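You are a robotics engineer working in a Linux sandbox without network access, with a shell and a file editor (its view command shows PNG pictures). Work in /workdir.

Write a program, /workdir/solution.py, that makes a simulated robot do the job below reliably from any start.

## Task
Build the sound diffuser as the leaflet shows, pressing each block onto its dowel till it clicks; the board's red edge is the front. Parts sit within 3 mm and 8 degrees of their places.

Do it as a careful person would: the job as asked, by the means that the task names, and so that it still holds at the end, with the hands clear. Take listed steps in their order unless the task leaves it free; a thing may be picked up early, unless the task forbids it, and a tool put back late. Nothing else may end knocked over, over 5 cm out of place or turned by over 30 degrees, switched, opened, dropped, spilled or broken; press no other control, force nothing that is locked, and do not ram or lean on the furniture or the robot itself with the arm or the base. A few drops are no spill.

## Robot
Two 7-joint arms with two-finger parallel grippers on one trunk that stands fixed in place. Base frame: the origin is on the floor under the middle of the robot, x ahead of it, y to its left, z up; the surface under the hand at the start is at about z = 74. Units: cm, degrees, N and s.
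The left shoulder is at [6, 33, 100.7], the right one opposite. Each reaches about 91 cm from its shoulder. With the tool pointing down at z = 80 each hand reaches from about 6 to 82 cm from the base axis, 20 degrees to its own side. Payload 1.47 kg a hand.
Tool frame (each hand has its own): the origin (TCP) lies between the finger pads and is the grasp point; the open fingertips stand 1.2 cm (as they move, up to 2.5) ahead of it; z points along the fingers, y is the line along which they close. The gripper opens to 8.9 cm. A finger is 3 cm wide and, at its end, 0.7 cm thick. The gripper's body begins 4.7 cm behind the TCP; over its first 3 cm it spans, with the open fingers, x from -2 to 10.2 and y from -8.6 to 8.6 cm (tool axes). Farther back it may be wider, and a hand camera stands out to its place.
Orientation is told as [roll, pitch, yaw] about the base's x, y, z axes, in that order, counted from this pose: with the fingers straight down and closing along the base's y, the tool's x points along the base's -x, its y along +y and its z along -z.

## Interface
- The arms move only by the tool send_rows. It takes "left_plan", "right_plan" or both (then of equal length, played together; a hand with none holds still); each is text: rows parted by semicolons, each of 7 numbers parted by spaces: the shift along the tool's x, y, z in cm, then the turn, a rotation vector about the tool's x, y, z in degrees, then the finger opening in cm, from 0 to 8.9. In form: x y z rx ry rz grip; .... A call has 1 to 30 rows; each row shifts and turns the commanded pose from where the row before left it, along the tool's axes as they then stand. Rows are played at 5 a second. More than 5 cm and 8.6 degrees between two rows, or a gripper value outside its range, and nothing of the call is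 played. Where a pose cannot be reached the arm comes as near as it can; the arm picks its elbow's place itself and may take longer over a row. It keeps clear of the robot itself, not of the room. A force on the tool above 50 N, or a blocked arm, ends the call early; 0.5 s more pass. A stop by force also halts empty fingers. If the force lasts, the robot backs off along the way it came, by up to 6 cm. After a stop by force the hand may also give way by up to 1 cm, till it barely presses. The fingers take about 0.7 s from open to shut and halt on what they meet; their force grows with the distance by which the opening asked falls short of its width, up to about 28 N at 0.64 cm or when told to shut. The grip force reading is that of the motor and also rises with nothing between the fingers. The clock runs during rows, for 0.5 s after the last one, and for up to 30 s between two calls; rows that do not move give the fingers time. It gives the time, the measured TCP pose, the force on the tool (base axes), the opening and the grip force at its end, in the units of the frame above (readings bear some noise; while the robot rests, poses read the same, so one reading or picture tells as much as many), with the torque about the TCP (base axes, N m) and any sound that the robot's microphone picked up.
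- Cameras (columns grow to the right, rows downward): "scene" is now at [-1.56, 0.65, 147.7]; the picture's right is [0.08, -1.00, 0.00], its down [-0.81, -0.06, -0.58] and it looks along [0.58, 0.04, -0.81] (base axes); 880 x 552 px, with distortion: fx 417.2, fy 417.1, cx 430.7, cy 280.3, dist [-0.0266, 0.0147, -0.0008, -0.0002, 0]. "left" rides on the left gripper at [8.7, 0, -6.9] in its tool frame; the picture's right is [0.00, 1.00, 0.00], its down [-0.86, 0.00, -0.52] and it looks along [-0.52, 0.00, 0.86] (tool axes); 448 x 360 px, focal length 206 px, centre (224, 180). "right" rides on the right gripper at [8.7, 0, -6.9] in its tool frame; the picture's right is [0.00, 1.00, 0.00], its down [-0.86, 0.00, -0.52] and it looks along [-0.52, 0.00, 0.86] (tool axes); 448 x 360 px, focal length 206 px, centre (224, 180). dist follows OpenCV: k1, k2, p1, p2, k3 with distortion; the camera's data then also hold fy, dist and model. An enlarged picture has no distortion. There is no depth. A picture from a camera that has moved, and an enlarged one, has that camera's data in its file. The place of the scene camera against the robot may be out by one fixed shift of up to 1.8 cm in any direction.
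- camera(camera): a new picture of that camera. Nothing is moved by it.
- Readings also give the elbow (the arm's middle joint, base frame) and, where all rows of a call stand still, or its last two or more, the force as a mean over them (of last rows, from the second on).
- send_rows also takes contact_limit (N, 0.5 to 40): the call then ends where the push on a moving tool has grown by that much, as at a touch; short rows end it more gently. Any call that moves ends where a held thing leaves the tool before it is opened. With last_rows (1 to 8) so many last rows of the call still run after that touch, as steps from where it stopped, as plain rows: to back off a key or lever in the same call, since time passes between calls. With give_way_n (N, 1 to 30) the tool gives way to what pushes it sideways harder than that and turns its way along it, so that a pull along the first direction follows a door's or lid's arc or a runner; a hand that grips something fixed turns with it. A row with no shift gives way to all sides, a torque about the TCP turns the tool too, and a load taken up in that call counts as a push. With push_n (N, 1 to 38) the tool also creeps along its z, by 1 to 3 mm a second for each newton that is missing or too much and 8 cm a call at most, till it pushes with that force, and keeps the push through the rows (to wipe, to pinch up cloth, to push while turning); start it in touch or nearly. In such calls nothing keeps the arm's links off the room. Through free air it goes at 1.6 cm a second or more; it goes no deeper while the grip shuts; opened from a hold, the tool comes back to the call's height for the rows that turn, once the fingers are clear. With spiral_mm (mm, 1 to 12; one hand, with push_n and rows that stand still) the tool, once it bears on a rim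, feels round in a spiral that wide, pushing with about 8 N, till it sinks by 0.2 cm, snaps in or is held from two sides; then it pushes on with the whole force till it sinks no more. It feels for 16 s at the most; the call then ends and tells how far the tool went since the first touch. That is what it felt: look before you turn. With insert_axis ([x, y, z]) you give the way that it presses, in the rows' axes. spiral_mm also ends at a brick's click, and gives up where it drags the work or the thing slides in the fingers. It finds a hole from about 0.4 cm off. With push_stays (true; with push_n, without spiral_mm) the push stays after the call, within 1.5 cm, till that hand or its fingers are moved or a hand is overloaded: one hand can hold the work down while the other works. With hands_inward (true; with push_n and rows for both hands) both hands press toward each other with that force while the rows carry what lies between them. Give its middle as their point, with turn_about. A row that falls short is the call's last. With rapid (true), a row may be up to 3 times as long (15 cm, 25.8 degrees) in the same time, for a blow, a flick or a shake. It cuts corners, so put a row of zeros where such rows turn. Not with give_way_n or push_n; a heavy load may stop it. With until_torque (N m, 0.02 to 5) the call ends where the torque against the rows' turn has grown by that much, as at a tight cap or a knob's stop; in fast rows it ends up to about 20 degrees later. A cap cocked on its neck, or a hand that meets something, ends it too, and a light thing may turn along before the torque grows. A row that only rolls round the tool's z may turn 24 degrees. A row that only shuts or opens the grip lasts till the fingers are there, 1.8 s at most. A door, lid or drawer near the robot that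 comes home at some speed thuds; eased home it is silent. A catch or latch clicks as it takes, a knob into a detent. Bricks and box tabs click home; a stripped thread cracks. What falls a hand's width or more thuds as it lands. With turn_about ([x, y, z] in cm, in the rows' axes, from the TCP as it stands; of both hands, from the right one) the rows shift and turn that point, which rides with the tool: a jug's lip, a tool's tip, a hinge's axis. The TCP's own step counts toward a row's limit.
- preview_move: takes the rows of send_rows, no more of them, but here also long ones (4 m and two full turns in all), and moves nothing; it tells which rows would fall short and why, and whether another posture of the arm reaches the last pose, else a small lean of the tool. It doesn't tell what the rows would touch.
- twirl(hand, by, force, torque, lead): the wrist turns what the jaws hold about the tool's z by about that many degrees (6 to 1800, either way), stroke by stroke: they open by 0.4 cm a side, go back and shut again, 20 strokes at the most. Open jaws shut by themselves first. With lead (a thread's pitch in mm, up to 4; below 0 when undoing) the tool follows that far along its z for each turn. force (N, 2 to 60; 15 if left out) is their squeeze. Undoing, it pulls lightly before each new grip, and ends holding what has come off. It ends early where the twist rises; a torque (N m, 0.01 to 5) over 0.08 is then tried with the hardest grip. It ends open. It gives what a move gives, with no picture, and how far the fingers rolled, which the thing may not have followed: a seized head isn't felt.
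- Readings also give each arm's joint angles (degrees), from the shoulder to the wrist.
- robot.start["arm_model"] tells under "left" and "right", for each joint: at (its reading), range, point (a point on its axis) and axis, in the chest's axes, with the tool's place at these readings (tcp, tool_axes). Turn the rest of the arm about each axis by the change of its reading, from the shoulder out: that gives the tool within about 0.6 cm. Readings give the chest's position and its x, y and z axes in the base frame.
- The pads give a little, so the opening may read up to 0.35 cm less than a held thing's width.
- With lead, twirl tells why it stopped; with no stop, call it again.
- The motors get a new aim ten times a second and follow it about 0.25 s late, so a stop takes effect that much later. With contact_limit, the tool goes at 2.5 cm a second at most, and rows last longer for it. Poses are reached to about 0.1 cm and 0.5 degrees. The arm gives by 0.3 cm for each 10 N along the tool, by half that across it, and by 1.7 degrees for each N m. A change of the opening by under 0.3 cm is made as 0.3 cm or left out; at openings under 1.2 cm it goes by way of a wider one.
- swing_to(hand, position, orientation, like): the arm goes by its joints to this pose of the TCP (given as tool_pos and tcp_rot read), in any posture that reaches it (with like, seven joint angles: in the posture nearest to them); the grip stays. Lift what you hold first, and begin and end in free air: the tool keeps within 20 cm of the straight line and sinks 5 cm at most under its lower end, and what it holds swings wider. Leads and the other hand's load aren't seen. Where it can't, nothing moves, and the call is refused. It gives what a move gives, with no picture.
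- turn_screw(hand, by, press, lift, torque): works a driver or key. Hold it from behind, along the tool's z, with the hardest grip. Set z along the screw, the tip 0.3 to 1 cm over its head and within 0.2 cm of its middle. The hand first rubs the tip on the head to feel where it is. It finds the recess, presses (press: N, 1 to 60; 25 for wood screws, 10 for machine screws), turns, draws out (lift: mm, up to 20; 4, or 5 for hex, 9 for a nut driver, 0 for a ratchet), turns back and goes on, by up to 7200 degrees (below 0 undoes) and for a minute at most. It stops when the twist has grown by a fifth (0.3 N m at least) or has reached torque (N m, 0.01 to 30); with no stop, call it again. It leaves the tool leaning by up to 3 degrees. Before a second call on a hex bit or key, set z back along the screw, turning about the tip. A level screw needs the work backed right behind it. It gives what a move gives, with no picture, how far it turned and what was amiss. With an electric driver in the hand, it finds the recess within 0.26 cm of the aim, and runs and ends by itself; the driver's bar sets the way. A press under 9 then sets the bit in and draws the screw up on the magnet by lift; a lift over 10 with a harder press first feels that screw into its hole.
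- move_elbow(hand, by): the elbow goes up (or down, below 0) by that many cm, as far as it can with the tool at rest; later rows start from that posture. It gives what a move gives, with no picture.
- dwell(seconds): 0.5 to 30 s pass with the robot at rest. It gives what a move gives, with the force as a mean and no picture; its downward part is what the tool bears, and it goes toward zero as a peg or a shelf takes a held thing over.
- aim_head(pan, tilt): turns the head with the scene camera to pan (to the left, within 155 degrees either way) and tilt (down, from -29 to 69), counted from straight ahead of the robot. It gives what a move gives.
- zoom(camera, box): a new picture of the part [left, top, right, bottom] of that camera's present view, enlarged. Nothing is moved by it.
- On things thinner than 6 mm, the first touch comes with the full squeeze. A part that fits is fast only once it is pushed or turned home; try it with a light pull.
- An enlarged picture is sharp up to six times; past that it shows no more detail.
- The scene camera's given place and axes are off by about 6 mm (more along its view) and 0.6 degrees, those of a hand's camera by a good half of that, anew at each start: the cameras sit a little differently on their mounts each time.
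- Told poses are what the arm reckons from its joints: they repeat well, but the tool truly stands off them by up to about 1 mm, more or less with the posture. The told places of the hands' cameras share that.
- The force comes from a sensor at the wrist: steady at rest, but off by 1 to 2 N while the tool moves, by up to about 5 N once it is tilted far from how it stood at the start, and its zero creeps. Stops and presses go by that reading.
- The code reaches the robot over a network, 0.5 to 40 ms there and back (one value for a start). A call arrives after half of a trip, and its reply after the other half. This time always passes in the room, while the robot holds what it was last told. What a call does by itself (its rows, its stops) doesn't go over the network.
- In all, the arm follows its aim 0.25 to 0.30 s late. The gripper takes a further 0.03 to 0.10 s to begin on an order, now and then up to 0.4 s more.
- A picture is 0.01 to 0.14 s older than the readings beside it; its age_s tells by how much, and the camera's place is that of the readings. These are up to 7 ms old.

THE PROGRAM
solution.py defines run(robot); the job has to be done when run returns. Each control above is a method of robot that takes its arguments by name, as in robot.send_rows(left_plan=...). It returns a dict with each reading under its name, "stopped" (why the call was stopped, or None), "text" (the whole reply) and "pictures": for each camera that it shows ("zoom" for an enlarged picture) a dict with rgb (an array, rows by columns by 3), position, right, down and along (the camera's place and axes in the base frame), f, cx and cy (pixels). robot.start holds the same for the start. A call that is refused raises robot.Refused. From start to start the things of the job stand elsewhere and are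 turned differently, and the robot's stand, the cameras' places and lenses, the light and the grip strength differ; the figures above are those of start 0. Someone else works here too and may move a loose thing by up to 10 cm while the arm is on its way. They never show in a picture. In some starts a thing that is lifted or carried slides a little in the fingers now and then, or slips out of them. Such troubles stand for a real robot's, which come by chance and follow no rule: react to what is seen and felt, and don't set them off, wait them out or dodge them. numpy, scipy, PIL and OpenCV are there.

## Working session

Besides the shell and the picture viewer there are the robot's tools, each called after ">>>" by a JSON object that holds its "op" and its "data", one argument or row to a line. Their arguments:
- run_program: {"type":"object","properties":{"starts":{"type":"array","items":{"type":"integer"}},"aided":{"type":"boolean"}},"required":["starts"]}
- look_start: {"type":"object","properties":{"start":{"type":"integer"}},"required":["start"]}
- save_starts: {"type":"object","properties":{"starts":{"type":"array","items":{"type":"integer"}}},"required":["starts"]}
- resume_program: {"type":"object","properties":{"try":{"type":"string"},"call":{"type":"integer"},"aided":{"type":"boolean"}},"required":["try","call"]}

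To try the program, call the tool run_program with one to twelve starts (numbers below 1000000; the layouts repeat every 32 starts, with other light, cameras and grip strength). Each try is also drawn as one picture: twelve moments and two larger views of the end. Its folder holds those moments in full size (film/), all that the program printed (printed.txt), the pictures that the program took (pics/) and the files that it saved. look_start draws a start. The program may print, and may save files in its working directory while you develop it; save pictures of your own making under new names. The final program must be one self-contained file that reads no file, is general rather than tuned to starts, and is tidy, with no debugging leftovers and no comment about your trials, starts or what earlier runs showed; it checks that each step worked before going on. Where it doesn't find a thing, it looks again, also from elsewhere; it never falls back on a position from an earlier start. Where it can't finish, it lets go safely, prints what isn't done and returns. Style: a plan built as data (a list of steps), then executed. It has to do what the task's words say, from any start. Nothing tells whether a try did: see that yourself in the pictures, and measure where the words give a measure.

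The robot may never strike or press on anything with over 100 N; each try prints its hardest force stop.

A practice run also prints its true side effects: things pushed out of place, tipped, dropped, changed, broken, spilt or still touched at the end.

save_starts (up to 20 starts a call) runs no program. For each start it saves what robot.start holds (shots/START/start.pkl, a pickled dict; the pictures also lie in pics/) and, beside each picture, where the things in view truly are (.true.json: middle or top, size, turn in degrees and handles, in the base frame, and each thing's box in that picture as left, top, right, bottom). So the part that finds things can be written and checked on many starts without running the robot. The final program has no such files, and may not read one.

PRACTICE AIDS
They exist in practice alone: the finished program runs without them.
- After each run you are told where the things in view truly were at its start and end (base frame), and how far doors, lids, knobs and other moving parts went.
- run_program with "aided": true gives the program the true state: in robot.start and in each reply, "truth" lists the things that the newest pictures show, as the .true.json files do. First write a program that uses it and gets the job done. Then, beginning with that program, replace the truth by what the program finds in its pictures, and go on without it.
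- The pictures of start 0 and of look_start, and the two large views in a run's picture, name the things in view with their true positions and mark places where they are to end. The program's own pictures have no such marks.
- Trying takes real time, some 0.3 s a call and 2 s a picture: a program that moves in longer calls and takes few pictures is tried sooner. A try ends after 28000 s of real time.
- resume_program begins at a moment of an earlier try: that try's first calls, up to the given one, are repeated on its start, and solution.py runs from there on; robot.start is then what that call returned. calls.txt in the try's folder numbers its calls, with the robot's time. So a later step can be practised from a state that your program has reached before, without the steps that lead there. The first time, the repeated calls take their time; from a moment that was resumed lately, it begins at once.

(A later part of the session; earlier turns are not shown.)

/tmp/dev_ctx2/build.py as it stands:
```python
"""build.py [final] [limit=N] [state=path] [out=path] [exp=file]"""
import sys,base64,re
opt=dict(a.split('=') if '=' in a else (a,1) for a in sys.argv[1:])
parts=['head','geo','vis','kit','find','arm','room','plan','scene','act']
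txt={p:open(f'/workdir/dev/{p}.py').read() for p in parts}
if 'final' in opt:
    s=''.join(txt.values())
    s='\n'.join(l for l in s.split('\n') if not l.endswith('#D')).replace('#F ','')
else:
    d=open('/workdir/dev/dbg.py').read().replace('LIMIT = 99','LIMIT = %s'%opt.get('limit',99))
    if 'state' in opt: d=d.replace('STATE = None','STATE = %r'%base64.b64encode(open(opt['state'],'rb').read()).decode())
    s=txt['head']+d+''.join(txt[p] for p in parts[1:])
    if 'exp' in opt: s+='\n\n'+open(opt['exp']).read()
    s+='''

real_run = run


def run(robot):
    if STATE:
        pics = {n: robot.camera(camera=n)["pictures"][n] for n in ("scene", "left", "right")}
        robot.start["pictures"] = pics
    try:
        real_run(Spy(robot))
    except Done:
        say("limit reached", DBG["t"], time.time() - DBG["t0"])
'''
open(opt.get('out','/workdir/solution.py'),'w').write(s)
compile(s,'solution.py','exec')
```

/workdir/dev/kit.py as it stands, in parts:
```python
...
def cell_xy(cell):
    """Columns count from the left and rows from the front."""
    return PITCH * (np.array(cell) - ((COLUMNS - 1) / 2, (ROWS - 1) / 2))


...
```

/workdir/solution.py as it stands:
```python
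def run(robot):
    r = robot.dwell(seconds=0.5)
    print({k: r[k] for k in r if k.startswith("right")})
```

```bash
cd /workdir && pkill -f r7.py; (timeout 400 python dev/t8.py 3 4 5 6 7 8 9 10 11 > v/o1.txt 2>&1 &) ; timeout 400 python dev/t8.py flip 0 3 6 11 > v/o2.txt 2>&1; sleep 30; cut -c1-420 v/o1.txt v/o2.txt
```

```text
3 17s worst 2 c:lI12/12 |c:lI12/12 |c:lI0/0 |c:lI0/0 |c:lI0/0 |o:rS60/-30 rI24/24 |o:rS-15/75 lI0/0 |o:rS-30/60 lI0/0 |o:rS-30/60 rI0/0 |t:rS45/-45 rI24/24 |t:lS-30/60 lI12/12 |t:lS45/-45 lI0/0 |t:lL12/0 lS-30/60 lI0/0 |t:lL15/15 lS-30/60 lI0/0 |b:rS-30/60 lI24/24 |b:lS-30/60 rI12/12 |b:lS45/-45 lI12/12 |b:rS-15/75 rI-12/-12 |b:rL-26/-15 rS60/-30 lI0/0 
4 15s worst 2 c:rI0/0 |c:rI0/0 |c:rI0/0 |c:lI0/0 |c:lI0/0 |o:rS-30/60 rI0/0 |o:rS-15/75 rI0/0 |o:rS-15/75 lI0/0 |o:rL0/0 rS60/-30 rI0/0 |t:lS-30/60 rI0/0 |t:lS-30/60 lI12/12 |t:lS-30/60 lI12/12 |t:lS-30/60 rI-12/-12 |t:lS-15/75 lI0/0 |b:rS-15/75 rI12/12 |b:rS-30/60 rI0/0 |b:rS45/-45 rI0/0 |b:rS60/-30 rI0/0 |b:rS-15/75 rI0/0 
5 16s worst 2 c:lI0/0 |c:lI0/0 |c:lI-12/-12 |c:lI12/12 |c:lI12/12 |o:lS60/-30 rI12/12 |o:rS60/-30 rI12/12 |o:rS-15/75 rI0/0 |o:rS-30/60 rI0/0 |t:rS-15/75 rI12/12 |t:lS-30/60 lI0/0 |t:lS-30/60 lI12/12 |t:lS60/-30 lI0/0 |t:rL0/0 rS-30/60 lI0/0 |b:rS-15/75 rI12/12 |b:lS45/-45 lI12/12 |b:rS60/-30 rI0/0 |b:rS-15/75 lI0/0 |b:rS45/-45 rI0/0 
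6 16s worst 2 c:rI24/24 |c:rI24/24 |c:lI-12/-12 |c:lI24/24 |c:lI12/12 |o:lS60/-30 rI24/24 |o:rS60/-30 rI-35/-35 |o:rS-15/75 rI0/0 |o:rL15/15 rS60/-30 rI0/0 |t:lS-30/60 rI24/24 |t:rS45/-45 rI24/24 |t:lS45/-45 lI45/45 |t:lS-30/60 lI-24/-24 |t:lS60/-30 lI0/0 |b:rS-30/60 rI35/35 |b:rS60/-30 rI35/35 |b:rS30/-60 rI12/12 |b:rS60/-30 rI12/12 |b:rS60/-30 rI0/0 
7 17s worst 2 c:rI0/0 |c:rI0/0 |c:lI0/0 |c:lI24/24 |c:lI12/12 |o:rS-30/60 rI0/0 |o:lS-30/60 rI0/0 |o:rS-30/60 rI0/0 |o:rS-15/75 rI0/0 |t:lS-30/60 lI24/24 |t:rS-30/60 rI0/0 |t:lS-30/60 lI12/12 |t:lS-30/60 lI0/0 |t:lS-15/75 rI0/0 |b:rS-30/60 rI0/0 |b:rS-30/60 rI0/0 |b:rS60/-30 rI0/0 |b:rL26/15 rS45/-45 rI0/0 |b:rL0/0 rS45/-45 rI0/0 
8 19s worst 2 c:lI0/0 |c:lI0/0 |c:lI0/0 |c:lI0/0 |c:lI0/0 |o:lS60/-30 lI0/0 |o:rS-30/60 rI0/0 |o:rS-30/60 rI0/0 |o:rS-30/60 rI0/0 |t:lS-30/60 lI0/0 |t:lS-30/60 lI0/0 |t:lS45/-45 lI0/0 |t:lS-15/75 lI0/0 |t:lS-15/75 lI0/0 |b:rS-30/60 rI0/0 |b:rS-30/60 rI0/0 |b:rS45/-45 rI0/0 |b:lL0/0 lS45/-45 lI0/0 |b:rL15/15 rS45/-45 rI0/0 
9 20s worst 2 c:lI0/0 |c:rI0/0 |c:lI0/0 |c:lI0/0 |c:lI0/0 |o:lS-30/60 rI0/0 |o:rS-15/75 lI0/0 |o:rS-15/75 lI0/0 |o:rS60/-30 rI0/0 |t:rS-30/60 lI0/0 |t:lS60/-30 lI24/24 |t:lS60/-30 lI0/0 |t:lS45/-45 lI0/0 |t:lL45/45 lS-30/60 lI0/0 |b:lS45/-45 rI12/12 |b:rS45/-45 rI12/12 |b:rS45/-45 rI0/0 |b:rL-26/-15 rS-30/60 rI12/12 |b:rL-15/-15 rS60/-30 rI0/0 
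10 16s worst 2 c:rI12/12 |c:rI0/0 |c:lI0/0 |c:lI0/0 |c:lI0/0 |o:lS-30/60 rI0/0 |o:rS-15/75 rI0/0 |o:rS-30/60 lI0/0 |o:rS-15/75 rI0/0 |t:rS-30/60 rI0/0 |t:lS-30/60 lI12/12 |t:lS-30/60 lI12/12 |t:lS-15/75 lI0/0 |t:rL0/0 rS-30/60 rI0/0 |b:rS-15/75 rI12/12 |b:rS60/-30 rI0/0 |b:rS-30/60 rI0/0 |b:rS45/-45 rI0/0 |b:rS-15/75 rI0/0 
0 25s worst 3 c:lI12/12 |c:lI0/0 |c:lI0/0 |c:lS-30/60 lI0/0 |c:lL-30/60 lS60/-30 lI0/0 |o:rS-30/60 lI12/12 |o:rS-30/60 lI0/0 |o:rS-30/60 lI0/0 |o:rL-45/45 rS-30/60 rI0/0 |t:lS-15/75 lI24/24 |t:lS60/-30 lI12/12 |t:lS-30/60 lI0/0 |t:lL-30/60 lS-30/60 lI0/0 |t:lS-30/60 lI0/0 |b:lS-30/60 lI12/12 |b:rS45/-45 lI12/12 |b:rS60/-30 rI24/24 |b:rS45/-45 lI0/0 |b:rL-15/75 rS45/-45 lI0/0 
3 28s worst 2 c:lI12/12 |c:lI12/12 |c:lI0/0 |c:lS-30/60 lI0/0 |c:lL-30/60 lS-30/60 lI0/0 |o:rS60/-30 rI24/24 |o:rS-30/60 lI0/0 |o:rL0/0 rS-15/75 lI0/0 |o:rL-15/75 rS-30/60 rI0/0 |t:rS45/-45 rI24/24 |t:lS-30/60 lI12/12 |t:lL12/0 lS-30/60 lI0/0 |t:lL0/0 lS-30/60 lI0/0 |t:lL-45/45 lS45/-45 lI0/0 |b:lS-30/60 lI24/24 |b:lS45/-45 rI12/12 |b:rS-15/75 lI12/12 |b:rL-15/75 rS45/-45 lI12/12 |b:rL-26/-15 rS60/-30 lI0/0 
6 31s worst 3 c:rI24/24 |c:rI24/24 |c:lI-12/-12 |c:lL60/-30 lS-30/60 lI24/24 |c:lL0/0 lS60/-30 lI0/0 |o:rS60/-30 rI24/24 |o:rS-15/75 rI-35/-35 |o:lL-15/75 lS-30/60 rI0/0 |o:rL15/15 rS60/-30 rI0/0 |t:lS-30/60 rI24/24 |t:lS45/-45 rI24/24 |t:lS-30/60 lI45/45 |t:lS60/-30 lI-24/-24 |t:lL-30/60 lS-30/60 lI0/0 |b:rS-30/60 rI35/35 |b:rS60/-30 rI35/35 |b:rS60/-30 rI12/12 |b:rL15/15 rS45/-45 rI12/12 |b:rL60/-30 rS45/-45 rI0/0 
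11 29s worst 3 c:lI12/12 |c:lI12/12 |c:lI-12/-12 |c:lS-15/75 lI0/0 |c:lL60/-30 lS-30/60 lI0/0 |o:lI24/24 |o:lL-15/75 lS-15/75 lI12/12 |o:rL15/15 rS-30/60 lI0/0 |o:rL12/0 rS-30/60 rI12/12 |t:lS-30/60 lI35/35 |t:lS60/-30 lI12/12 |t:lS-30/60 lI12/12 |t:lS-30/60 lI0/0 |t:lL-30/60 lS-30/60 lI0/0 |b:rS-30/60 lI24/24 |b:lS-30/60 lI24/24 |b:rS60/-30 lI12/12 |b:rL-30/60 rS45/-45 rI45/45 |b:rL0/0 rS60/-30 lI0/0 
```

```bash
cd /workdir && python dev/build.py && python -c "import ast;ast.parse(open('solution.py').read())" && wc -l solution.py
```

```text
2244 solution.py
```

>>> {"op": "run_program", "data": {
  "starts": [6,11,20,3,21,4,5,7]
}}

```text
start 6: the program ran to its end; ended at 1633 s after 1292 calls; force stops 0; side effects: none; picture: runs/019_start6/film.png
truly, at the start (base frame, cm): diffuser board middle [70.9, -7.4, 75.5], turned -173.0 degrees; cream diffuser block middle [51.7, 25.7, 75.2], turned 14.0 degrees; cream diffuser block middle [59.7, 22.9, 75.2], turned 99.0 degrees; cream diffuser block middle [68.8, 36.8, 75.2], turned 71.0 degrees; cream diffuser block middle [50.5, 5.1, 75.2], turned 87.0 degrees; cream diffuser block middle [69.5, 8.2, 75.2], turned 48.0 degrees; orange diffuser block middle [56.9, -52.5, 76.0], turned -139.0 degrees; orange diffuser block middle [75.5, -24.9, 76.0], turned 68.0 degrees; orange diffuser block middle [52.1, -4.4, 76.0], turned 152.0 degrees; orange diffuser block middle [64.5, -40.7, 76.0], turned 54.0 degrees; teal diffuser block middle [49.4, -18.8, 76.0], turned -61.0 degrees; teal diffuser block middle [48.8, 13.8, 76.0], turned 54.0 degrees; teal diffuser block middle [68.9, 27.5, 76.0], turned -145.0 degrees; teal diffuser block middle [60.5, 14.6, 76.0], turned 157.0 degrees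; teal diffuser block middle [81.2, 14.8, 76.0], turned 144.0 degrees; blue diffuser block middle [78.4, -45.9, 76.0], turned -175.0 degrees
truly, at the end (base frame, cm): diffuser board middle [69.4, -7.7, 75.5], turned -177.0 degrees; cream diffuser block middle [77.4, -1.0, 77.1], turned 3.0 degrees; cream diffuser block middle [65.4, -10.0, 77.1], turned 4.0 degrees; cream diffuser block middle [69.1, -1.5, 77.1], turned 4.0 degrees; cream diffuser block middle [73.9, -13.7, 77.1], turned -87.0 degrees; cream diffuser block middle [61.0, -6.1, 77.1], turned 93.0 degrees; orange diffuser block middle [73.5, -5.4, 78.3], turned -177.0 degrees; orange diffuser block middle [64.9, -1.7, 78.3], turned 2.0 degrees; orange diffuser block middle [77.9, -9.3, 78.3], turned -87.0 degrees; orange diffuser block middle [65.6, -14.2, 78.3], turned 93.0 degrees; teal diffuser block middle [73.3, -1.2, 79.6], turned -87.0 degrees; teal diffuser block middle [78.1, -13.5, 79.6], turned -86.0 degrees; teal diffuser block middle [61.5, -14.4, 79.6], turned -86.0 degrees; teal diffuser block middle [69.3, -5.6, 79.6], turned -87.0 degrees; teal diffuser block middle [60.8, -1.9, 79.6], turned 3.0 degrees; blue diffuser block middle [61.2, -10.2, 80.8], turned 93.0 degrees
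placed 19 troubles 2 sim 1633 real 1346

start 11: the program ran to its end; ended at 2206 s after 1646 calls; force stops 0; side effects: none; picture: runs/019_start11/film.png
truly, at the start (base frame, cm): diffuser board middle [71.8, 9.3, 75.5], turned -88.0 degrees; cream diffuser block middle [66.2, 51.1, 75.2], turned -42.0 degrees; cream diffuser block middle [78.8, 44.2, 75.2], turned 152.0 degrees; cream diffuser block middle [80.4, 31.6, 75.2], turned 102.0 degrees; cream diffuser block middle [68.8, 31.1, 75.2], turned -63.0 degrees; cream diffuser block middle [61.6, 28.8, 75.2], turned -104.0 degrees; orange diffuser block middle [56.0, 3.4, 76.5], turned -92.0 degrees; orange diffuser block middle [54.3, 10.8, 76.0], turned 167.0 degrees; orange diffuser block middle [64.3, -23.1, 76.0], turned 39.0 degrees; orange diffuser block middle [78.0, -27.4, 76.0], turned -29.0 degrees; teal diffuser block middle [43.5, 40.2, 76.0], turned -86.0 degrees; teal diffuser block middle [50.9, 23.8, 76.0], turned 45.0 degrees; teal diffuser block middle [57.5, 56.3, 76.0], turned -165.0 degrees; teal diffuser block middle [62.9, 42.3, 76.0], turned -130.0 degrees; teal diffuser block middle [66.3, 65.7, 76.0], turned -124.0 degrees; blue diffuser block middle [44.4, -3.7, 76.0], turned -177.0 degrees
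truly, at the end (base frame, cm): diffuser board middle [68.6, 8.8, 75.5], turned -91.0 degrees; cream diffuser block middle [62.6, 17.3, 77.1], turned -1.0 degrees; cream diffuser block middle [62.4, 9.0, 77.1], turned -91.0 degrees; cream diffuser block middle [75.0, 12.8, 77.1], turned -91.0 degrees; cream diffuser block middle [70.6, 4.6, 77.1], turned 0.0 degrees; orange diffuser block middle [74.8, 4.5, 78.3], turned -1.0 degrees; orange diffuser block middle [70.9, 17.1, 78.3], turned -1.0 degrees; orange diffuser block middle [66.6, 13.0, 78.3], turned -1.0 degrees; orange diffuser block middle [62.3, 4.8, 78.3], turned -91.0 degrees; teal diffuser block middle [74.7, 0.4, 79.6], turned -91.0 degrees; teal diffuser block middle [75.0, 17.0, 79.6], turned -1.0 degrees; teal diffuser block middle [66.5, 8.9, 79.6], turned -1.0 degrees; teal diffuser block middle [62.2, 0.6, 79.6], turned -1.0 degrees; teal diffuser block middle [62.5, 13.1, 79.6], turned -1.0 degrees; blue diffuser block middle [74.9, 8.7, 80.8], turned -91.0 degrees; blue diffuser block middle [70.5, 0.5, 80.8], turned -90.0 degrees
placed 19 troubles 11 sim 2205 real 1749

start 20: the program ran to its end; ended at 2003 s after 1535 calls; force stops 0; side effects: none; picture: runs/019_start20/film.png
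truly, at the start (base frame, cm): diffuser board middle [66.8, -1.5, 75.5], turned 162.0 degrees; cream diffuser block middle [58.6, 21.8, 75.2], turned 21.0 degrees; cream diffuser block middle [66.4, 31.4, 75.2], turned -52.0 degrees; cream diffuser block middle [58.0, 43.5, 75.2], turned -90.0 degrees; cream diffuser block middle [40.6, 29.4, 75.2], turned 177.0 degrees; cream diffuser block middle [39.7, 10.9, 75.2], turned 35.0 degrees; orange diffuser block middle [67.1, -43.2, 76.0], turned -123.0 degrees; orange diffuser block middle [75.1, -23.8, 76.0], turned 6.0 degrees; orange diffuser block middle [42.6, -1.0, 76.0], turned -151.0 degrees; orange diffuser block middle [37.4, -9.2, 76.0], turned 33.0 degrees; teal diffuser block middle [80.2, 29.0, 76.0], turned 115.0 degrees; teal diffuser block middle [53.5, 31.2, 76.0], turned 107.0 degrees; teal diffuser block middle [47.7, 47.5, 76.0], turned -168.0 degrees; teal diffuser block middle [66.2, 39.8, 76.0], turned 45.0 degrees; teal diffuser block middle [66.9, 52.8, 76.0], turned 74.0 degrees; blue diffuser block middle [71.9, 18.7, 76.0], turned -171.0 degrees
truly, at the end (base frame, cm): diffuser board middle [63.1, -1.8, 75.5], turned 162.0 degrees; cream diffuser block middle [72.9, 1.6, 77.1], turned 73.0 degrees; cream diffuser block middle [65.0, 4.2, 77.1], turned -18.0 degrees; cream diffuser block middle [58.5, -2.5, 77.1], turned 72.0 degrees; cream diffuser block middle [55.8, 2.7, 77.1], turned -18.0 degrees; cream diffuser block middle [65.2, -9.0, 77.1], turned 73.0 degrees; orange diffuser block middle [61.0, 5.4, 78.3], turned 73.0 degrees; orange diffuser block middle [57.2, -6.5, 78.3], turned 73.0 degrees; orange diffuser block middle [67.7, -1.1, 78.3], turned 72.0 degrees;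 orange diffuser block middle [70.4, -6.3, 78.3], turned -107.0 degrees; teal diffuser block middle [57.1, 6.7, 79.6], turned -18.0 degrees; teal diffuser block middle [69.0, 2.9, 79.6], turned -17.0 degrees; teal diffuser block middle [69.1, -10.3, 79.6], turned -108.0 degrees; teal diffuser block middle [53.3, -5.2, 79.6], turned -108.0 degrees; teal diffuser block middle [63.7, 0.2, 79.6], turned -18.0 degrees; blue diffuser block middle [61.2, -7.7, 80.8], turned 73.0 degrees
placed 19 troubles 5 sim 2002 real 1616

start 3: the program ran to its end; ended at 1899 s after 1451 calls; force stops 0; side effects: none; picture: runs/019_start3/film.png
truly, at the start (base frame, cm): diffuser board middle [67.5, 5.0, 75.5], turned -90.0 degrees; cream diffuser block middle [56.4, 55.4, 75.2], turned 97.0 degrees; cream diffuser block middle [67.9, 24.8, 75.2], turned -90.0 degrees; cream diffuser block middle [64.4, 55.7, 75.2], turned 105.0 degrees; cream diffuser block middle [47.2, 45.8, 75.2], turned -71.0 degrees; cream diffuser block middle [45.3, 24.0, 75.2], turned -66.0 degrees; orange diffuser block middle [56.8, -19.5, 76.0], turned 145.0 degrees; orange diffuser block middle [51.7, -42.3, 76.0], turned -149.0 degrees; orange diffuser block middle [82.0, -22.3, 76.0], turned -119.0 degrees; orange diffuser block middle [62.7, -40.5, 76.0], turned -157.0 degrees; teal diffuser block middle [75.1, 28.3, 76.0], turned 58.0 degrees; teal diffuser block middle [53.9, 6.1, 76.0], turned 97.0 degrees; teal diffuser block middle [50.5, 14.7, 76.0], turned -173.0 degrees; teal diffuser block middle [69.6, 38.5, 76.0], turned -84.0 degrees; teal diffuser block middle [60.5, 46.0, 76.0], turned -82.0 degrees; blue diffuser block middle [67.4, -27.0, 76.0], turned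 52.0 degrees
truly, at the end (base frame, cm): diffuser board middle [64.9, 3.8, 75.5], turned -84.0 degrees; cream diffuser block middle [58.7, 3.2, 77.1], turned 6.0 degrees; cream diffuser block middle [57.8, 11.4, 77.1], turned 97.0 degrees; cream diffuser block middle [63.7, -4.7, 77.1], turned 6.0 degrees; cream diffuser block middle [67.4, -0.1, 77.1], turned 6.0 degrees; cream diffuser block middle [70.7, 8.6, 77.1], turned 6.0 degrees; orange diffuser block middle [66.1, 12.3, 78.3], turned 96.0 degrees; orange diffuser block middle [71.5, 0.3, 78.3], turned -84.0 degrees; orange diffuser block middle [59.1, -1.0, 78.3], turned 96.0 degrees; orange diffuser block middle [62.4, 7.7, 78.3], turned -175.0 degrees; teal diffuser block middle [59.5, -5.1, 79.6], turned 6.0 degrees; teal diffuser block middle [58.3, 7.3, 79.6], turned 5.0 degrees; teal diffuser block middle [70.2, 12.7, 79.6], turned 6.0 degrees; teal diffuser block middle [62.8, 3.6, 79.6], turned 6.0 degrees; teal diffuser block middle [72.0, -3.8, 79.6], turned 96.0 degrees; blue diffuser block middle [62.0, 11.9, 80.8], turned 95.0 degrees
placed 19 troubles 5 sim 1899 real 1551

start 21: the program ran to its end; ended at 1522 s after 1181 calls; force stops 0; side effects: none; picture: runs/019_start21/film.png
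truly, at the start (base frame, cm): diffuser board middle [46.3, 4.6, 75.5], turned -170.0 degrees; cream diffuser block middle [52.7, 21.9, 75.2], turned 26.0 degrees; cream diffuser block middle [36.5, 47.9, 75.2], turned 20.0 degrees; cream diffuser block middle [60.3, 30.2, 75.2], turned -167.0 degrees; cream diffuser block middle [59.0, 57.8, 75.2], turned -77.0 degrees; cream diffuser block middle [67.5, 1.5, 75.2], turned 31.0 degrees; orange diffuser block middle [53.9, -13.1, 76.0], turned -164.0 degrees; orange diffuser block middle [56.2, -28.9, 76.0], turned 150.0 degrees; orange diffuser block middle [47.8, -23.4, 76.0], turned 55.0 degrees; orange diffuser block middle [47.7, -36.5, 76.0], turned -36.0 degrees; teal diffuser block middle [67.8, 31.2, 76.0], turned 61.0 degrees; teal diffuser block middle [54.9, 46.2, 76.0], turned -168.0 degrees; teal diffuser block middle [64.6, 41.5, 76.0], turned -10.0 degrees; teal diffuser block middle [70.0, 19.1, 76.0], turned -164.0 degrees; teal diffuser block middle [39.1, 31.2, 76.0], turned 90.0 degrees; blue diffuser block middle [77.4, -22.4, 76.0], turned 165.0 degrees
truly, at the end (base frame, cm): diffuser board middle [45.6, 4.3, 75.5], turned -169.0 degrees; cream diffuser block middle [44.4, 10.4, 77.1], turned -79.0 degrees; cream diffuser block middle [50.8, -1.1, 77.1], turned -169.0 degrees; cream diffuser block middle [41.9, 1.4, 77.1], turned 11.0 degrees; cream diffuser block middle [37.0, 4.8, 77.1], turned -169.0 degrees; orange diffuser block middle [49.3, 7.1, 78.3], turned 10.0 degrees; orange diffuser block middle [40.3, 9.6, 78.3], turned 10.0 degrees; orange diffuser block middle [54.1, 3.8, 78.3], turned 11.0 degrees; orange diffuser block middle [42.6, -2.6, 78.3], turned 11.0 degrees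; teal diffuser block middle [45.2, 6.3, 79.6], turned -80.0 degrees; teal diffuser block middle [48.5, 11.2, 79.6], turned 101.0 degrees; teal diffuser block middle [36.2, 8.8, 79.6], turned -79.0 degrees; teal diffuser block middle [38.6, -3.4, 79.6], turned -79.0 degrees; teal diffuser block middle [54.9, -0.3, 79.6], turned 101.0 degrees; blue diffuser block middle [41.1, 5.5, 80.8], turned 11.0 degrees; blue diffuser block middle [53.4, 7.9, 80.8], turned 10.0 degrees
placed 19 troubles 2 sim 1521 real 1241

start 4: the program ran to its end; ended at 1856 s after 1427 calls; force stops 0; side effects: none; picture: runs/019_start4/film.png
truly, at the start (base frame, cm): diffuser board middle [63.3, -8.2, 75.5], turned -85.0 degrees; cream diffuser block middle [34.9, 12.3, 75.2], turned -137.0 degrees; cream diffuser block middle [55.5, 34.7, 75.2], turned 81.0 degrees; cream diffuser block middle [47.8, 34.6, 75.2], turned -166.0 degrees; cream diffuser block middle [45.7, 8.5, 75.2], turned 84.0 degrees; cream diffuser block middle [54.1, 12.3, 75.2], turned 119.0 degrees; orange diffuser block middle [58.4, -26.2, 76.0], turned -164.0 degrees; orange diffuser block middle [43.7, -25.1, 76.0], turned -115.0 degrees; orange diffuser block middle [45.3, -38.3, 76.0], turned 79.0 degrees; orange diffuser block middle [51.4, -47.1, 76.0], turned 35.0 degrees; teal diffuser block middle [58.6, 23.2, 76.0], turned 60.0 degrees; teal diffuser block middle [68.1, 14.9, 76.0], turned -145.0 degrees; teal diffuser block middle [35.9, 22.2, 76.0], turned 19.0 degrees; teal diffuser block middle [69.8, 27.7, 76.0], turned -28.0 degrees; teal diffuser block middle [63.8, 46.7, 76.0], turned -134.0 degrees; blue diffuser block middle [62.8, -48.5, 76.0], turned -109.0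 degrees
truly, at the end (base frame, cm): diffuser board middle [60.7, -9.3, 75.5], turned -83.0 degrees; cream diffuser block middle [66.3, -4.4, 77.1], turned -173.0 degrees; cream diffuser block middle [53.4, -1.8, 77.1], turned 97.0 degrees; cream diffuser block middle [54.5, -10.1, 77.1], turned -84.0 degrees; cream diffuser block middle [63.2, -13.2, 77.1], turned 8.0 degrees; cream diffuser block middle [59.6, -17.8, 77.1], turned -83.0 degrees; orange diffuser block middle [55.0, -14.2, 78.3], turned 98.0 degrees; orange diffuser block middle [67.4, -12.7, 78.3], turned -83.0 degrees; orange diffuser block middle [58.1, -5.4, 78.3], turned 97.0 degrees; orange diffuser block middle [61.7, -0.8, 78.3], turned 98.0 degrees; teal diffuser block middle [65.8, -0.3, 79.6], turned -83.0 degrees; teal diffuser block middle [55.5, -18.3, 79.6], turned 97.0 degrees; teal diffuser block middle [67.9, -16.8, 79.6], turned 7.0 degrees; teal diffuser block middle [54.0, -5.9, 79.6], turned -173.0 degrees; teal diffuser block middle [58.6, -9.5, 79.6], turned -173.0 degrees; blue diffuser block middle [57.6, -1.3, 80.8], turned 7.0 degrees
placed 19 troubles 4 sim 1856 real 1518

start 5: the program ran to its end; ended at 1901 s after 1477 calls; force stops 0; side effects: none; picture: runs/019_start5/film.png
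truly, at the start (base frame, cm): diffuser board middle [62.5, 1.4, 75.5], turned -63.0 degrees; cream diffuser block middle [37.6, 39.4, 75.2], turned 13.0 degrees; cream diffuser block middle [49.6, 54.6, 75.2], turned -15.0 degrees; cream diffuser block middle [58.2, 35.6, 75.2], turned 62.0 degrees; cream diffuser block middle [76.9, 34.0, 75.2], turned -147.0 degrees; cream diffuser block middle [60.2, 43.3, 75.2], turned 101.0 degrees; orange diffuser block middle [38.5, -12.7, 76.0], turned 115.0 degrees; orange diffuser block middle [72.5, -34.6, 76.0], turned 84.0 degrees; orange diffuser block middle [54.9, -36.8, 76.0], turned 48.0 degrees; orange diffuser block middle [63.2, -46.0, 76.0], turned -53.0 degrees; teal diffuser block middle [31.9, 30.9, 76.0], turned 163.0 degrees; teal diffuser block middle [56.6, 22.4, 76.0], turned -126.0 degrees; teal diffuser block middle [35.9, 14.2, 76.0], turned 147.0 degrees; teal diffuser block middle [70.7, 26.6, 76.0], turned 171.0 degrees; teal diffuser block middle [61.0, 52.5, 76.0], turned 164.0 degrees; blue diffuser block middle [41.8, -23.4, 76.0], turned -132.0 degrees
truly, at the end (base frame, cm): diffuser board middle [59.8, 0.2, 75.5], turned -60.0 degrees; cream diffuser block middle [50.3, 4.3, 77.1], turned -151.0 degrees; cream diffuser block middle [63.7, -2.4, 77.1], turned -150.0 degrees; cream diffuser block middle [54.4, -2.9, 77.1], turned -61.0 degrees; cream diffuser block middle [63.2, 6.9, 77.1], turned 120.0 degrees; cream diffuser block middle [62.1, -8.1, 77.1], turned 30.0 degrees; orange diffuser block middle [67.3, -0.4, 78.3], turned 30.0 degrees; orange diffuser block middle [56.0, 2.8, 78.3], turned 120.0 degrees; orange diffuser block middle [57.5, 8.4, 78.3], turned 119.0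 degrees; orange diffuser block middle [56.4, -6.5, 78.3], turned 119.0 degrees; teal diffuser block middle [52.3, 0.7, 79.6], turned -151.0 degrees; teal diffuser block middle [61.2, 10.5, 79.6], turned -151.0 degrees; teal diffuser block middle [69.4, -4.0, 79.6], turned 29.0 degrees; teal diffuser block middle [58.0, -0.9, 79.6], turned 30.0 degrees; teal diffuser block middle [58.5, -10.1, 79.6], turned -150.0 degrees; blue diffuser block middle [53.9, 6.4, 80.8], turned 120.0 degrees
placed 19 troubles 5 sim 1900 real 1559

start 7: the program ran to its end; ended at 1618 s after 1264 calls; force stops 0; side effects: none; picture: runs/019_start7/film.png
truly, at the start (base frame, cm): diffuser board middle [61.6, -11.9, 75.5], turned -106.0 degrees; cream diffuser block middle [61.9, 31.8, 75.2], turned -90.0 degrees; cream diffuser block middle [35.1, 26.0, 75.2], turned 42.0 degrees; cream diffuser block middle [73.7, 15.3, 75.2], turned -8.0 degrees; cream diffuser block middle [44.6, 29.2, 75.2], turned 76.0 degrees; cream diffuser block middle [55.2, 8.0, 75.2], turned -3.0 degrees; orange diffuser block middle [41.6, -50.5, 76.0], turned 114.0 degrees; orange diffuser block middle [44.1, -4.8, 76.0], turned -179.0 degrees; orange diffuser block middle [44.4, -39.1, 76.0], turned -165.0 degrees; orange diffuser block middle [63.6, -46.5, 76.0], turned -32.0 degrees; teal diffuser block middle [46.1, 14.2, 76.0], turned -178.0 degrees; teal diffuser block middle [65.2, 6.5, 76.0], turned 22.0 degrees; teal diffuser block middle [59.5, 17.9, 76.0], turned 45.0 degrees; teal diffuser block middle [63.6, 43.9, 76.0], turned 83.0 degrees; teal diffuser block middle [38.1, 37.0, 76.0], turned -8.0 degrees; blue diffuser block middle [53.3, -41.1, 76.0],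 turned 79.0 degrees
truly, at the end (base frame, cm): diffuser board middle [60.5, -10.7, 75.5], turned -109.0 degrees; cream diffuser block middle [55.9, -18.0, 77.1], turned 162.0 degrees; cream diffuser block middle [67.8, -8.8, 77.1], turned 161.0 degrees; cream diffuser block middle [57.3, -0.9, 77.1], turned 71.0 degrees; cream diffuser block middle [54.6, -8.8, 77.1], turned -109.0 degrees; cream diffuser block middle [61.2, -15.4, 77.1], turned -109.0 degrees; orange diffuser block middle [65.1, -16.7, 78.3], turned -19.0 degrees; orange diffuser block middle [65.1, -3.5, 78.3], turned 71.0 degrees; orange diffuser block middle [59.9, -6.1, 78.3], turned 71.0 degrees; orange diffuser block middle [53.3, -12.7, 78.3], turned -19.0 degrees; teal diffuser block middle [63.8, -20.6, 79.6], turned -18.0 degrees; teal diffuser block middle [52.0, -16.7, 79.6], turned 71.0 degrees; teal diffuser block middle [58.6, -10.1, 79.6], turned -19.0 degrees; teal diffuser block middle [55.9, -4.8, 79.6], turned -19.0 degrees; teal diffuser block middle [69.1, -4.8, 79.6], turned -18.0 degrees; blue diffuser block middle [63.8, -7.5, 80.8], turned 72.0 degrees
placed 19 troubles 2 sim 1618 real 1341
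```

```bash
cd /workdir; cp solution.py v/solution_dev019.py; for s in 6 11 20 3 21 4 5 7; do echo "--- $s"; grep -h "^Trouble with\|^Trouble aside\|!!\|refused" runs/019_start$s/log.txt | cut -c1-200 | sed 's/Trouble with .press a //; s/ from the front.//'; done
```

```text
--- 6
 221.9 #195    !! ['heard: snap'] None
 365.4 #313    !! ['heard: snap'] None
 416.6 #356    !! ['heard: snap'] None
 458.9 #390    !! ['heard: snap'] None
 491.9 #421    !! ['heard: snap'] None
 581.7 #487    !! ['heard: snap'] None
 652.7 #543    !! ['heard: snap'] None
 728.9 #603    !! ['heard: snap'] None
 824.3 #678    !! ['heard: snap'] None
 904.3 #738    !! ['heard: snap'] None
 979.8 #795    !! ['heard: snap'] None
1000.1 #812    refused 3 it found no way there; nothing moved from [ 11.9  28.1   3.7 137.9  -8.8 -30.8   0.6] to [ 30.6    5.     1.57 118.16 -56.81  48.5  -81.48] [59.88 14.68 80.64] [58.65 13.22 98
1058.5 #856    !! ['heard: snap'] None
1078.2 #873    refused 3 it found no way there; nothing moved from [ 10.1  32.2  -2.2 107.4 -47.8  25.7 -95.4] to [  8.8   18.4   -1.06 141.02  10.3  -39.61  -3.78] [68.54 27.21 80.57] [64.38 29.   91
1143.5 #923    !! ['heard: snap'] None
1228.2 #984    !! ['heard: snap'] None
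1305.1 #1043    !! ['heard: snap'] None
1328.7 #1061    refused 3 it found no way there; nothing moved from [ 17.9  25.7   0.4 151.6  25.9 -57.7  -1.6] to [ -4.86   1.85  -1.61 126.04  39.33  46.43  87.27] [ 56.43 -27.83  85.22] [ 56.35 -30
1389.6 #1109    !! ['heard: snap'] None
1472.4 #1169    !! ['heard: snap'] None
1549.4 #1226    !! ['heard: snap'] None
1628.6 #1285    !! ['heard: snap'] None
--- 11
 180.4 #157    !! ['heard: snap'] None
 263.6 #220    !! ['heard: snap'] None
 395.7 #319    !! ['stopped (left hand): the held thing left the tool; the commanded pose is now the measured one'] stopped (left hand): the held thing left the tool; the commanded pose is now the mea
 505.1 #388    !! ['heard: thud', 'stopped (left hand): the held thing left the tool; the commanded pose is now the measured one'] stopped (left hand): the held thing left the tool; the commanded pose
 650.1 #486    !! ['heard: snap'] None
 698.4 #528    !! ['heard: snap'] None
 820.6 #607    refused 3 it found no way there; nothing moved from [-47.2   9.   -2.6 137.5  32.8  18.  -66.7] to [-31.49   9.2    3.31 155.3    2.54 -44.71  -1.41] [37.78 70.48 82.84] [51.06 58.28 92
 910.0 #678    !! ['heard: snap'] None
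 954.3 #717    !! ['heard: snap'] None
1035.8 #777    !! ['heard: snap'] None
1125.5 #844    !! ['stopped (left hand): the held thing left the tool; the commanded pose is now the measured one'] stopped (left hand): the held thing left the tool; the commanded pose is now the mea
1181.0 #889    !! ['heard: snap'] None
1280.0 #960    !! ['heard: snap'] None
1298.8 #976    refused 3 it found no way there; nothing moved from [  0.3   5.4   2.6 142.4 -44.1  46.  -47.5] to [-53.35  -3.38  -1.52 152.05 -41.52 -33.28  23.37] [43.68 39.74 80.6 ] [45.09 65.69 98
1300.7 #978    refused 2 it found no way there; nothing moved from [-14.    1.  -11.9 147.3 -41.5   6.3 -13.3] to [-53.35  -3.38  -1.52 152.05 -41.52 -33.28  23.37] [49.42 50.63 85.14] [45.09 65.69 98
1354.5 #1015    !! ['heard: snap'] None
1423.7 #1067    !! ['heard: snap'] None
1444.1 #1085    refused 3 it found no way there; nothing moved from [-33.1  39.4   1.  138.9 -17.2 -58.3   0. ] to [ -21.93    0.51    2.92  132.21  -40.8    30.14 -106.34] [56.96 56.17 80.29] [53.35 
1468.5 #1103    !! ['stopped (left hand): the held thing left the tool; the commanded pose is now the measured one'] stopped (left hand): the held thing left the tool; the commanded pose is now the me
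1519.0 #1144    !! ['heard: snap'] None
1537.9 #1160    refused 3 it found no way there; nothing moved from [ -3.6  24.6  -2.8 119.1 -55.5  23.6 -86.4] to [-21.31  16.57   1.96 144.01 -25.21 -41.78   8.83] [62.73 41.94 80.57] [61.38 42.5  9
1585.1 #1196    refused 3 it found no way there; nothing moved from [-36.   23.8  -1.8 116.8  43.7  47.4  59.7] to [-21.34  -6.94   1.84 157.05  17.61 -30.87  -9.78] [51.92 57.33 80.56] [51.09 55.19 9
1586.8 #1198    refused 2 it found no way there; nothing moved from [-30.4   8.3   1.6 137.1  30.    8.   25.3] to [-21.34  -6.94   1.84 157.05  17.61 -30.87  -9.78] [51.17 60.05 86.14] [51.09 55.19 9
1643.6 #1243    !! ['heard: snap'] None
1665.8 #1259    refused 3 it found no way there; nothing moved from [ -24.9   39.4   -2.6   97.8  -37.9   20.5 -117.6] to [-27.46  18.04  -0.29 141.69   2.96 -39.75  -1.08] [66.17 65.28 80.5 ] [57.09 
1726.1 #1304    !! ['heard: snap'] None
1815.9 #1368    !! ['heard: snap'] None
1884.0 #1417    !! ['heard: snap'] None
1965.3 #1475    !! ['heard: snap'] None
2047.2 #1533    !! ['heard: snap'] None
2200.8 #1639    !! ['heard: snap'] None
--- 20
 334.2 #274    !! ['heard: snap'] None
 580.3 #472    !! ['heard: snap'] None
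 631.8 #515    !! ['heard: snap'] None
 677.9 #554    !! ['heard: snap'] None
 754.5 #614    !! ['heard: snap'] None
 814.3 #644    !! withdrew True
 856.0 #677    !! ['heard: snap'] None
 878.0 #694    refused 3 it found no way there; nothing moved from [ 51.5  18.9   1.3 124.6 -48.   42.1 -60.9] to [ 32.43  -5.05  -2.98 156.96 -46.08 -37.44  22.84] [42.11 -1.22 80.56] [38.19 -2.59 97
 879.9 #696    refused 2 it found no way there; nothing moved from [ 41.7   6.9  -0.5 141.  -46.2   2.1 -19.9] to [ 32.43  -5.05  -2.98 156.96 -46.08 -37.44  22.84] [41.01 -3.98 85.58] [38.19 -2.59 97
 938.3 #741    !! ['heard: snap'] None
1052.4 #831    !! ['heard: snap'] None
1144.0 #899    !! ['heard: snap'] None
1237.2 #966    !! ['heard: snap'] None
1317.3 #1026    !! ['heard: snap'] None
1403.9 #1090    !! ['heard: snap'] None
1482.1 #1149    !! ['heard: snap'] None
1525.3 #1181    refused 3 it found no way there; nothing moved from [ -3.   16.1 -16.  112.8 -19.6  23.   55.8] to [  9.55  -5.92 -30.38 132.75 -72.27 -17.04  58.21] [65.51 54.28 94.61] [ 61.37  39.49
1576.6 #1219    !! ['heard: snap'] None
1656.1 #1279    !! ['heard: snap'] None
1732.4 #1334    !! ['heard: snap'] None
1815.0 #1397    !! ['heard: snap'] None
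1892.6 #1454    !! ['heard: snap'] None
1996.5 #1527    !! ['heard: snap'] None
--- 3
 122.7 #115    !! ['heard: snap'] None
 197.2 #174    !! ['heard: snap'] None
 241.8 #210    !! ['heard: snap'] None
 653.4 #528    !! ['heard: snap'] None
 689.3 #559    !! ['heard: snap'] None
 764.9 #614    !! ['heard: snap'] None
 787.1 #632    refused 3 it found no way there; nothing moved from [ 20.7  18.2  -0.4 127.4 -58.4  28.5 -74.6] to [ 64.61 -10.8  -19.48 144.23 -40.94 -16.47  29.22] [ 56.27 -19.12  80.6 ] [ 36.69  11.
 787.1 #633    refused 2 it found no way there; nothing moved from [ 20.7  18.2  -0.4 127.4 -58.4  28.5 -74.6] to [ 42.66   3.7   -9.94 135.82 -49.67   6.01 -22.69] [ 56.27 -19.12  80.6 ] [49.58 -0.62
 789.8 #636    refused 2 it found no way there; nothing moved from [ 34.9   3.6  -2.2 135.6 -51.9   6.3 -21. ] to [ 64.61 -10.8  -19.48 144.23 -40.94 -16.47  29.22] [49.54 -0.6  91.43] [ 36.69  11.09 
 861.7 #691    !! ['heard: snap'] None
 880.6 #706    refused 3 it found no way there; nothing moved from [-10.9  23.    3.9 123.   58.9  15.1  94.8] to [-23.59  14.45  11.41 149.03 -13.84 -43.01   1.39] [ 62.22 -40.52  80.53] [ 60.09 -39.
 880.6 #707    refused 2 it found no way there; nothing moved from [-10.9  23.    3.9 123.   58.9  15.1  94.8] to [-17.24  18.73   7.65 136.01  22.53 -13.95  48.09] [ 62.22 -40.52  80.53] [ 60.99 -47.
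 936.4 #751    !! ['heard: snap'] None
1007.2 #802    !! ['heard: snap'] None
1097.3 #867    !! ['heard: snap'] None
1119.1 #885    refused 3 it found no way there; nothing moved from [  2.1  14.4  -2.7 123.8   7.3  12.3 -45.7] to [  7.46   2.23  -5.79 144.45  53.09 -34.49 -30.3 ] [65.77 33.9  89.69] [57.09 47.69 98
1173.7 #929    !! ['heard: snap'] None
1238.9 #976    !! ['heard: snap'] None
1377.4 #1072    !! ['heard: snap'] None
1474.9 #1144    !! ['heard: snap'] None
1561.7 #1207    !! ['heard: snap'] None
1637.0 #1259    !! ['heard: snap'] None
1719.4 #1318    !! ['heard: snap'] None
1792.3 #1370    !! ['heard: snap'] None
1892.0 #1443    !! ['heard: snap'] None
--- 21
 125.2 #118    !! ['heard: snap'] None
 180.5 #167    !! ['heard: snap'] None
 229.5 #209    !! ['heard: snap'] None
 275.8 #250    !! ['heard: snap'] None
 328.6 #294    !! ['heard: snap'] None
 410.3 #355    !! ['heard: snap'] None
 491.6 #416    !! ['heard: snap'] None
 563.0 #468    !! ['heard: snap'] None
 644.9 #531    !! ['heard: snap'] None
 711.5 #580    !! ['heard: snap'] None
 782.1 #636    !! ['heard: snap'] None
 801.3 #651    refused 3 it found no way there; nothing moved from [-8.  56.3  0.8 59.7 23.4 83.4 46.9] to [ 10.55  -5.4    1.59 155.23  20.57 -30.88 -11.6 ] [68.04 31.57 80.61] [56.88 29.   98.75] tu
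 803.4 #653    refused 2 it found no way there; nothing moved from [  1.6  25.3   0.8 107.7  22.   26.2  17.6] to [ 10.55  -5.4    1.59 155.23  20.57 -30.88 -11.6 ] [69.56 28.75 87.15] [56.88 29.   98
 859.2 #697    !! ['heard: snap'] None
 879.1 #713    refused 3 it found no way there; nothing moved from [  15.4   35.2   -3.1  104.6  -42.9   18.4 -112.3] to [ 21.78  19.87  -2.47 140.59  25.06 -41.54  -8.54] [70.17 19.3  80.6 ] [62.88 2
 936.2 #758    !! ['heard: snap'] None
1037.7 #834    !! ['heard: snap'] None
1092.2 #861    !! withdrew True
1172.4 #921    !! ['heard: snap'] None
1247.0 #978    !! ['heard: snap'] None
1329.2 #1038    !! ['heard: snap'] None
1412.2 #1098    !! ['heard: snap'] None
1515.9 #1173    !! ['heard: snap'] None
--- 4
 121.8 #117    !! ['heard: snap'] None
 193.7 #175    !! ['heard: snap'] None
 290.9 #251    !! ['heard: snap'] None
 340.2 #293    !! ['heard: snap'] None
 617.4 #499    !! ['heard: snap'] None
 707.0 #563    !! ['heard: snap'] None
 780.9 #620    !! ['heard: snap'] None
 871.4 #686    !! ['heard: snap'] None
 977.0 #767    !! ['heard: snap'] None
1057.9 #825    !! ['heard: snap'] None
1132.0 #884    !! ['heard: snap'] None
1153.1 #900    refused 3 it found no way there; nothing moved from [ -9.4  26.2  -3.  117.8 -54.9  18.4 -95.9] to [-45.92  18.67  16.07 141.53 -37.85 -40.21   9.57] [63.51 46.25 80.55] [59.88 48.5  91
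1210.3 #943    !! ['heard: snap'] None
1289.7 #1003    !! ['heard: snap'] None
1338.8 #1036    !! ['heard: thud', 'stopped (left hand): the held thing left the tool; the commanded pose is now the measured one'] stopped (left hand): the held thing left the tool; the commanded pos
1387.8 #1077    !! ['heard: snap'] None
1407.5 #1093    refused 3 it found no way there; nothing moved from [ -4.5  26.6   0.1 107.6  -2.7  60.6  -6.7] to [  6.25  31.86  -0.15 101.41 -53.37 103.69 142.71] [ 54.64 -37.49  80.41] [ 48.75 -49
1466.8 #1137    !! ['heard: snap'] None
1487.9 #1154    refused 3 it found no way there; nothing moved from [-14.3   6.5  -2.9 127.6  23.1  18.  146.5] to [-31.    32.77  -0.04 151.54  -1.   -64.31  -0.07] [ 60.36 -49.61  92.72] [ 49.59 -58
1544.3 #1197    !! ['heard: snap'] None
1649.9 #1272    !! ['heard: snap'] None
1749.7 #1346    !! ['heard: snap'] None
1849.3 #1419    !! ['heard: snap'] None
--- 5
 142.1 #132    !! ['heard: snap'] None
 427.8 #348    !! ['heard: snap'] None
 477.1 #388    !! ['heard: snap'] None
 524.6 #430    !! ['heard: snap'] None
 572.0 #471    !! ['heard: snap'] None
 649.0 #530    !! ['heard: snap'] None
 719.0 #586    !! ['heard: snap'] None
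 801.4 #650    !! ['heard: snap'] None
 879.3 #708    !! ['heard: snap'] None
 984.0 #783    !! ['heard: snap'] None
1070.3 #845    !! ['heard: snap'] None
1088.5 #860    refused 3 it found no way there; nothing moved from [-23.3  24.9   2.4 119.3  57.2  20.   90.7] to [-10.63  12.74  -0.92 150.47  22.98 -44.19  -7.27] [60.58 52.52 80.57] [55.59 52.19 91
1088.5 #861    refused 2 it found no way there; nothing moved from [-23.3  24.9   2.4 119.3  57.2  20.   90.7] to [-16.97  18.82   0.74 134.89  40.09 -12.1   41.72] [60.58 52.52 80.57] [56.7  56.19 83
1118.6 #883    !! ['stopped (left hand): the held thing left the tool; the commanded pose is now the measured one'] stopped (left hand): the held thing left the tool; the commanded pose is now the mea
1226.5 #965    !! ['heard: snap'] None
1311.2 #1037    !! ['heard: snap'] None
1420.1 #1116    !! ['heard: snap'] None
1443.8 #1134    refused 3 it found no way there; nothing moved from [46.9 39.   2.1 84.5 34.4 57.9 77.7] to [ 41.55   1.61   0.86 143.39 -33.95 -27.97  21.69] [ 41.02 -21.47  85.58] [ 39.69 -11.59 100
1541.2 #1206    !! ['heard: snap'] None
1619.4 #1264    !! ['heard: snap'] None
1704.7 #1326    !! ['heard: snap'] None
1726.8 #1344    refused 3 it found no way there; nothing moved from [   9.9   22.     0.7  114.8  -46.1   26.6 -101.5] to [ 17.99  15.41  -1.84 142.22  22.4  -38.67  -9.11] [ 65.7  -24.91  85.6 ] [ 62
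1785.6 #1389    !! ['heard: snap'] None
1894.9 #1469    !! ['heard: snap'] None
--- 7
 133.9 #121    !! ['heard: snap'] None
 182.3 #163    !! ['heard: snap'] None
 204.8 #180    !! ['stopped (left hand): the held thing left the tool; the commanded pose is now the measured one'] stopped (left hand): the held thing left the tool; the commanded pose is now the mea
 250.9 #223    !! ['heard: snap'] None
 338.9 #293    !! ['heard: snap'] None
 446.5 #374    !! ['heard: snap'] None
 520.5 #432    !! ['heard: snap'] None
 537.8 #448    refused 3 it found no way there; nothing moved from [ 50.5  19.   -1.8 126.6 -59.   25.3 -78.7] to [ 33.15  12.86   1.05 154.87 -29.84 -49.03   6.77] [43.47 -4.71 80.63] [39.69 -4.09 90
 537.8 #449    refused 2 it found no way there; nothing moved from [ 50.5  19.   -1.8 126.6 -59.   25.3 -78.7] to [ 41.82  15.93  -0.38 140.74 -44.42 -11.86 -35.96] [43.47 -4.71 80.63] [38.38 -7.22 81
 595.0 #496    !! ['heard: snap'] None
 675.4 #555    !! ['heard: snap'] None
 720.4 #580    !! withdrew True
 771.9 #617    !! ['heard: snap'] None
 854.1 #679    !! ['heard: snap'] None
 875.4 #696    refused 3 it found no way there; nothing moved from [ 54.6  31.7  -0.2 107.2 -49.1  31.6 -86.6] to [ 35.82  19.42   3.13 139.06 -28.27 -39.94  10.5 ] [45.79 14.15 80.56] [44.19 11.09 91
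 932.5 #741    !! ['heard: snap'] None
 951.9 #757    refused 3 it found no way there; nothing moved from [ 5.6 38.4  0.6 82.2 22.8 80.4 42.8] to [ 52.53   5.16 -19.21 141.03  56.02 -33.8  -31.17] [59.67 18.22 85.53] [58.38 18.5  98.75] tu
 953.8 #759    refused 2 it found no way there; nothing moved from [ 28.4  21.8  -8.7 111.5  38.7  23.5   6.5] to [ 52.53   5.16 -19.21 141.03  56.02 -33.8  -31.17] [64.83  9.99 89.04] [58.38 18.5  98
1001.2 #795    !! ['heard: snap'] None
1083.0 #856    !! ['heard: snap'] None
1165.5 #918    !! ['heard: snap'] None
1186.5 #934    refused 3 it found no way there; nothing moved from [-16.1  28.9  -0.3 106.4 -26.2  65.7 -38.6] to [-31.1   -9.16  -0.45 156.68  -2.76 -27.55   1.62] [ 49.62 -54.86  80.57] [ 49.59 -58.
1188.2 #936    refused 2 it found no way there; nothing moved from [-22.2   9.8  -1.7 131.5 -13.9  19.2 -18.8] to [-31.1   -9.16  -0.45 156.68  -2.76 -27.55   1.62] [ 54.4  -54.69  86.1 ] [ 49.59 -58.
1190.4 #938    !! ['heard: thud, thud', 'stopped (right hand): the held thing left the tool; the commanded pose is now the measured one'] stopped (right hand): the held thing left the tool; the comman
1260.5 #994    !! ['heard: snap'] None
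1337.5 #1052    !! ['heard: snap'] None
1416.9 #1111    !! ['heard: snap'] None
1520.0 #1187    !! ['heard: snap'] None
1614.2 #1257    !! ['heard: snap'] None
```

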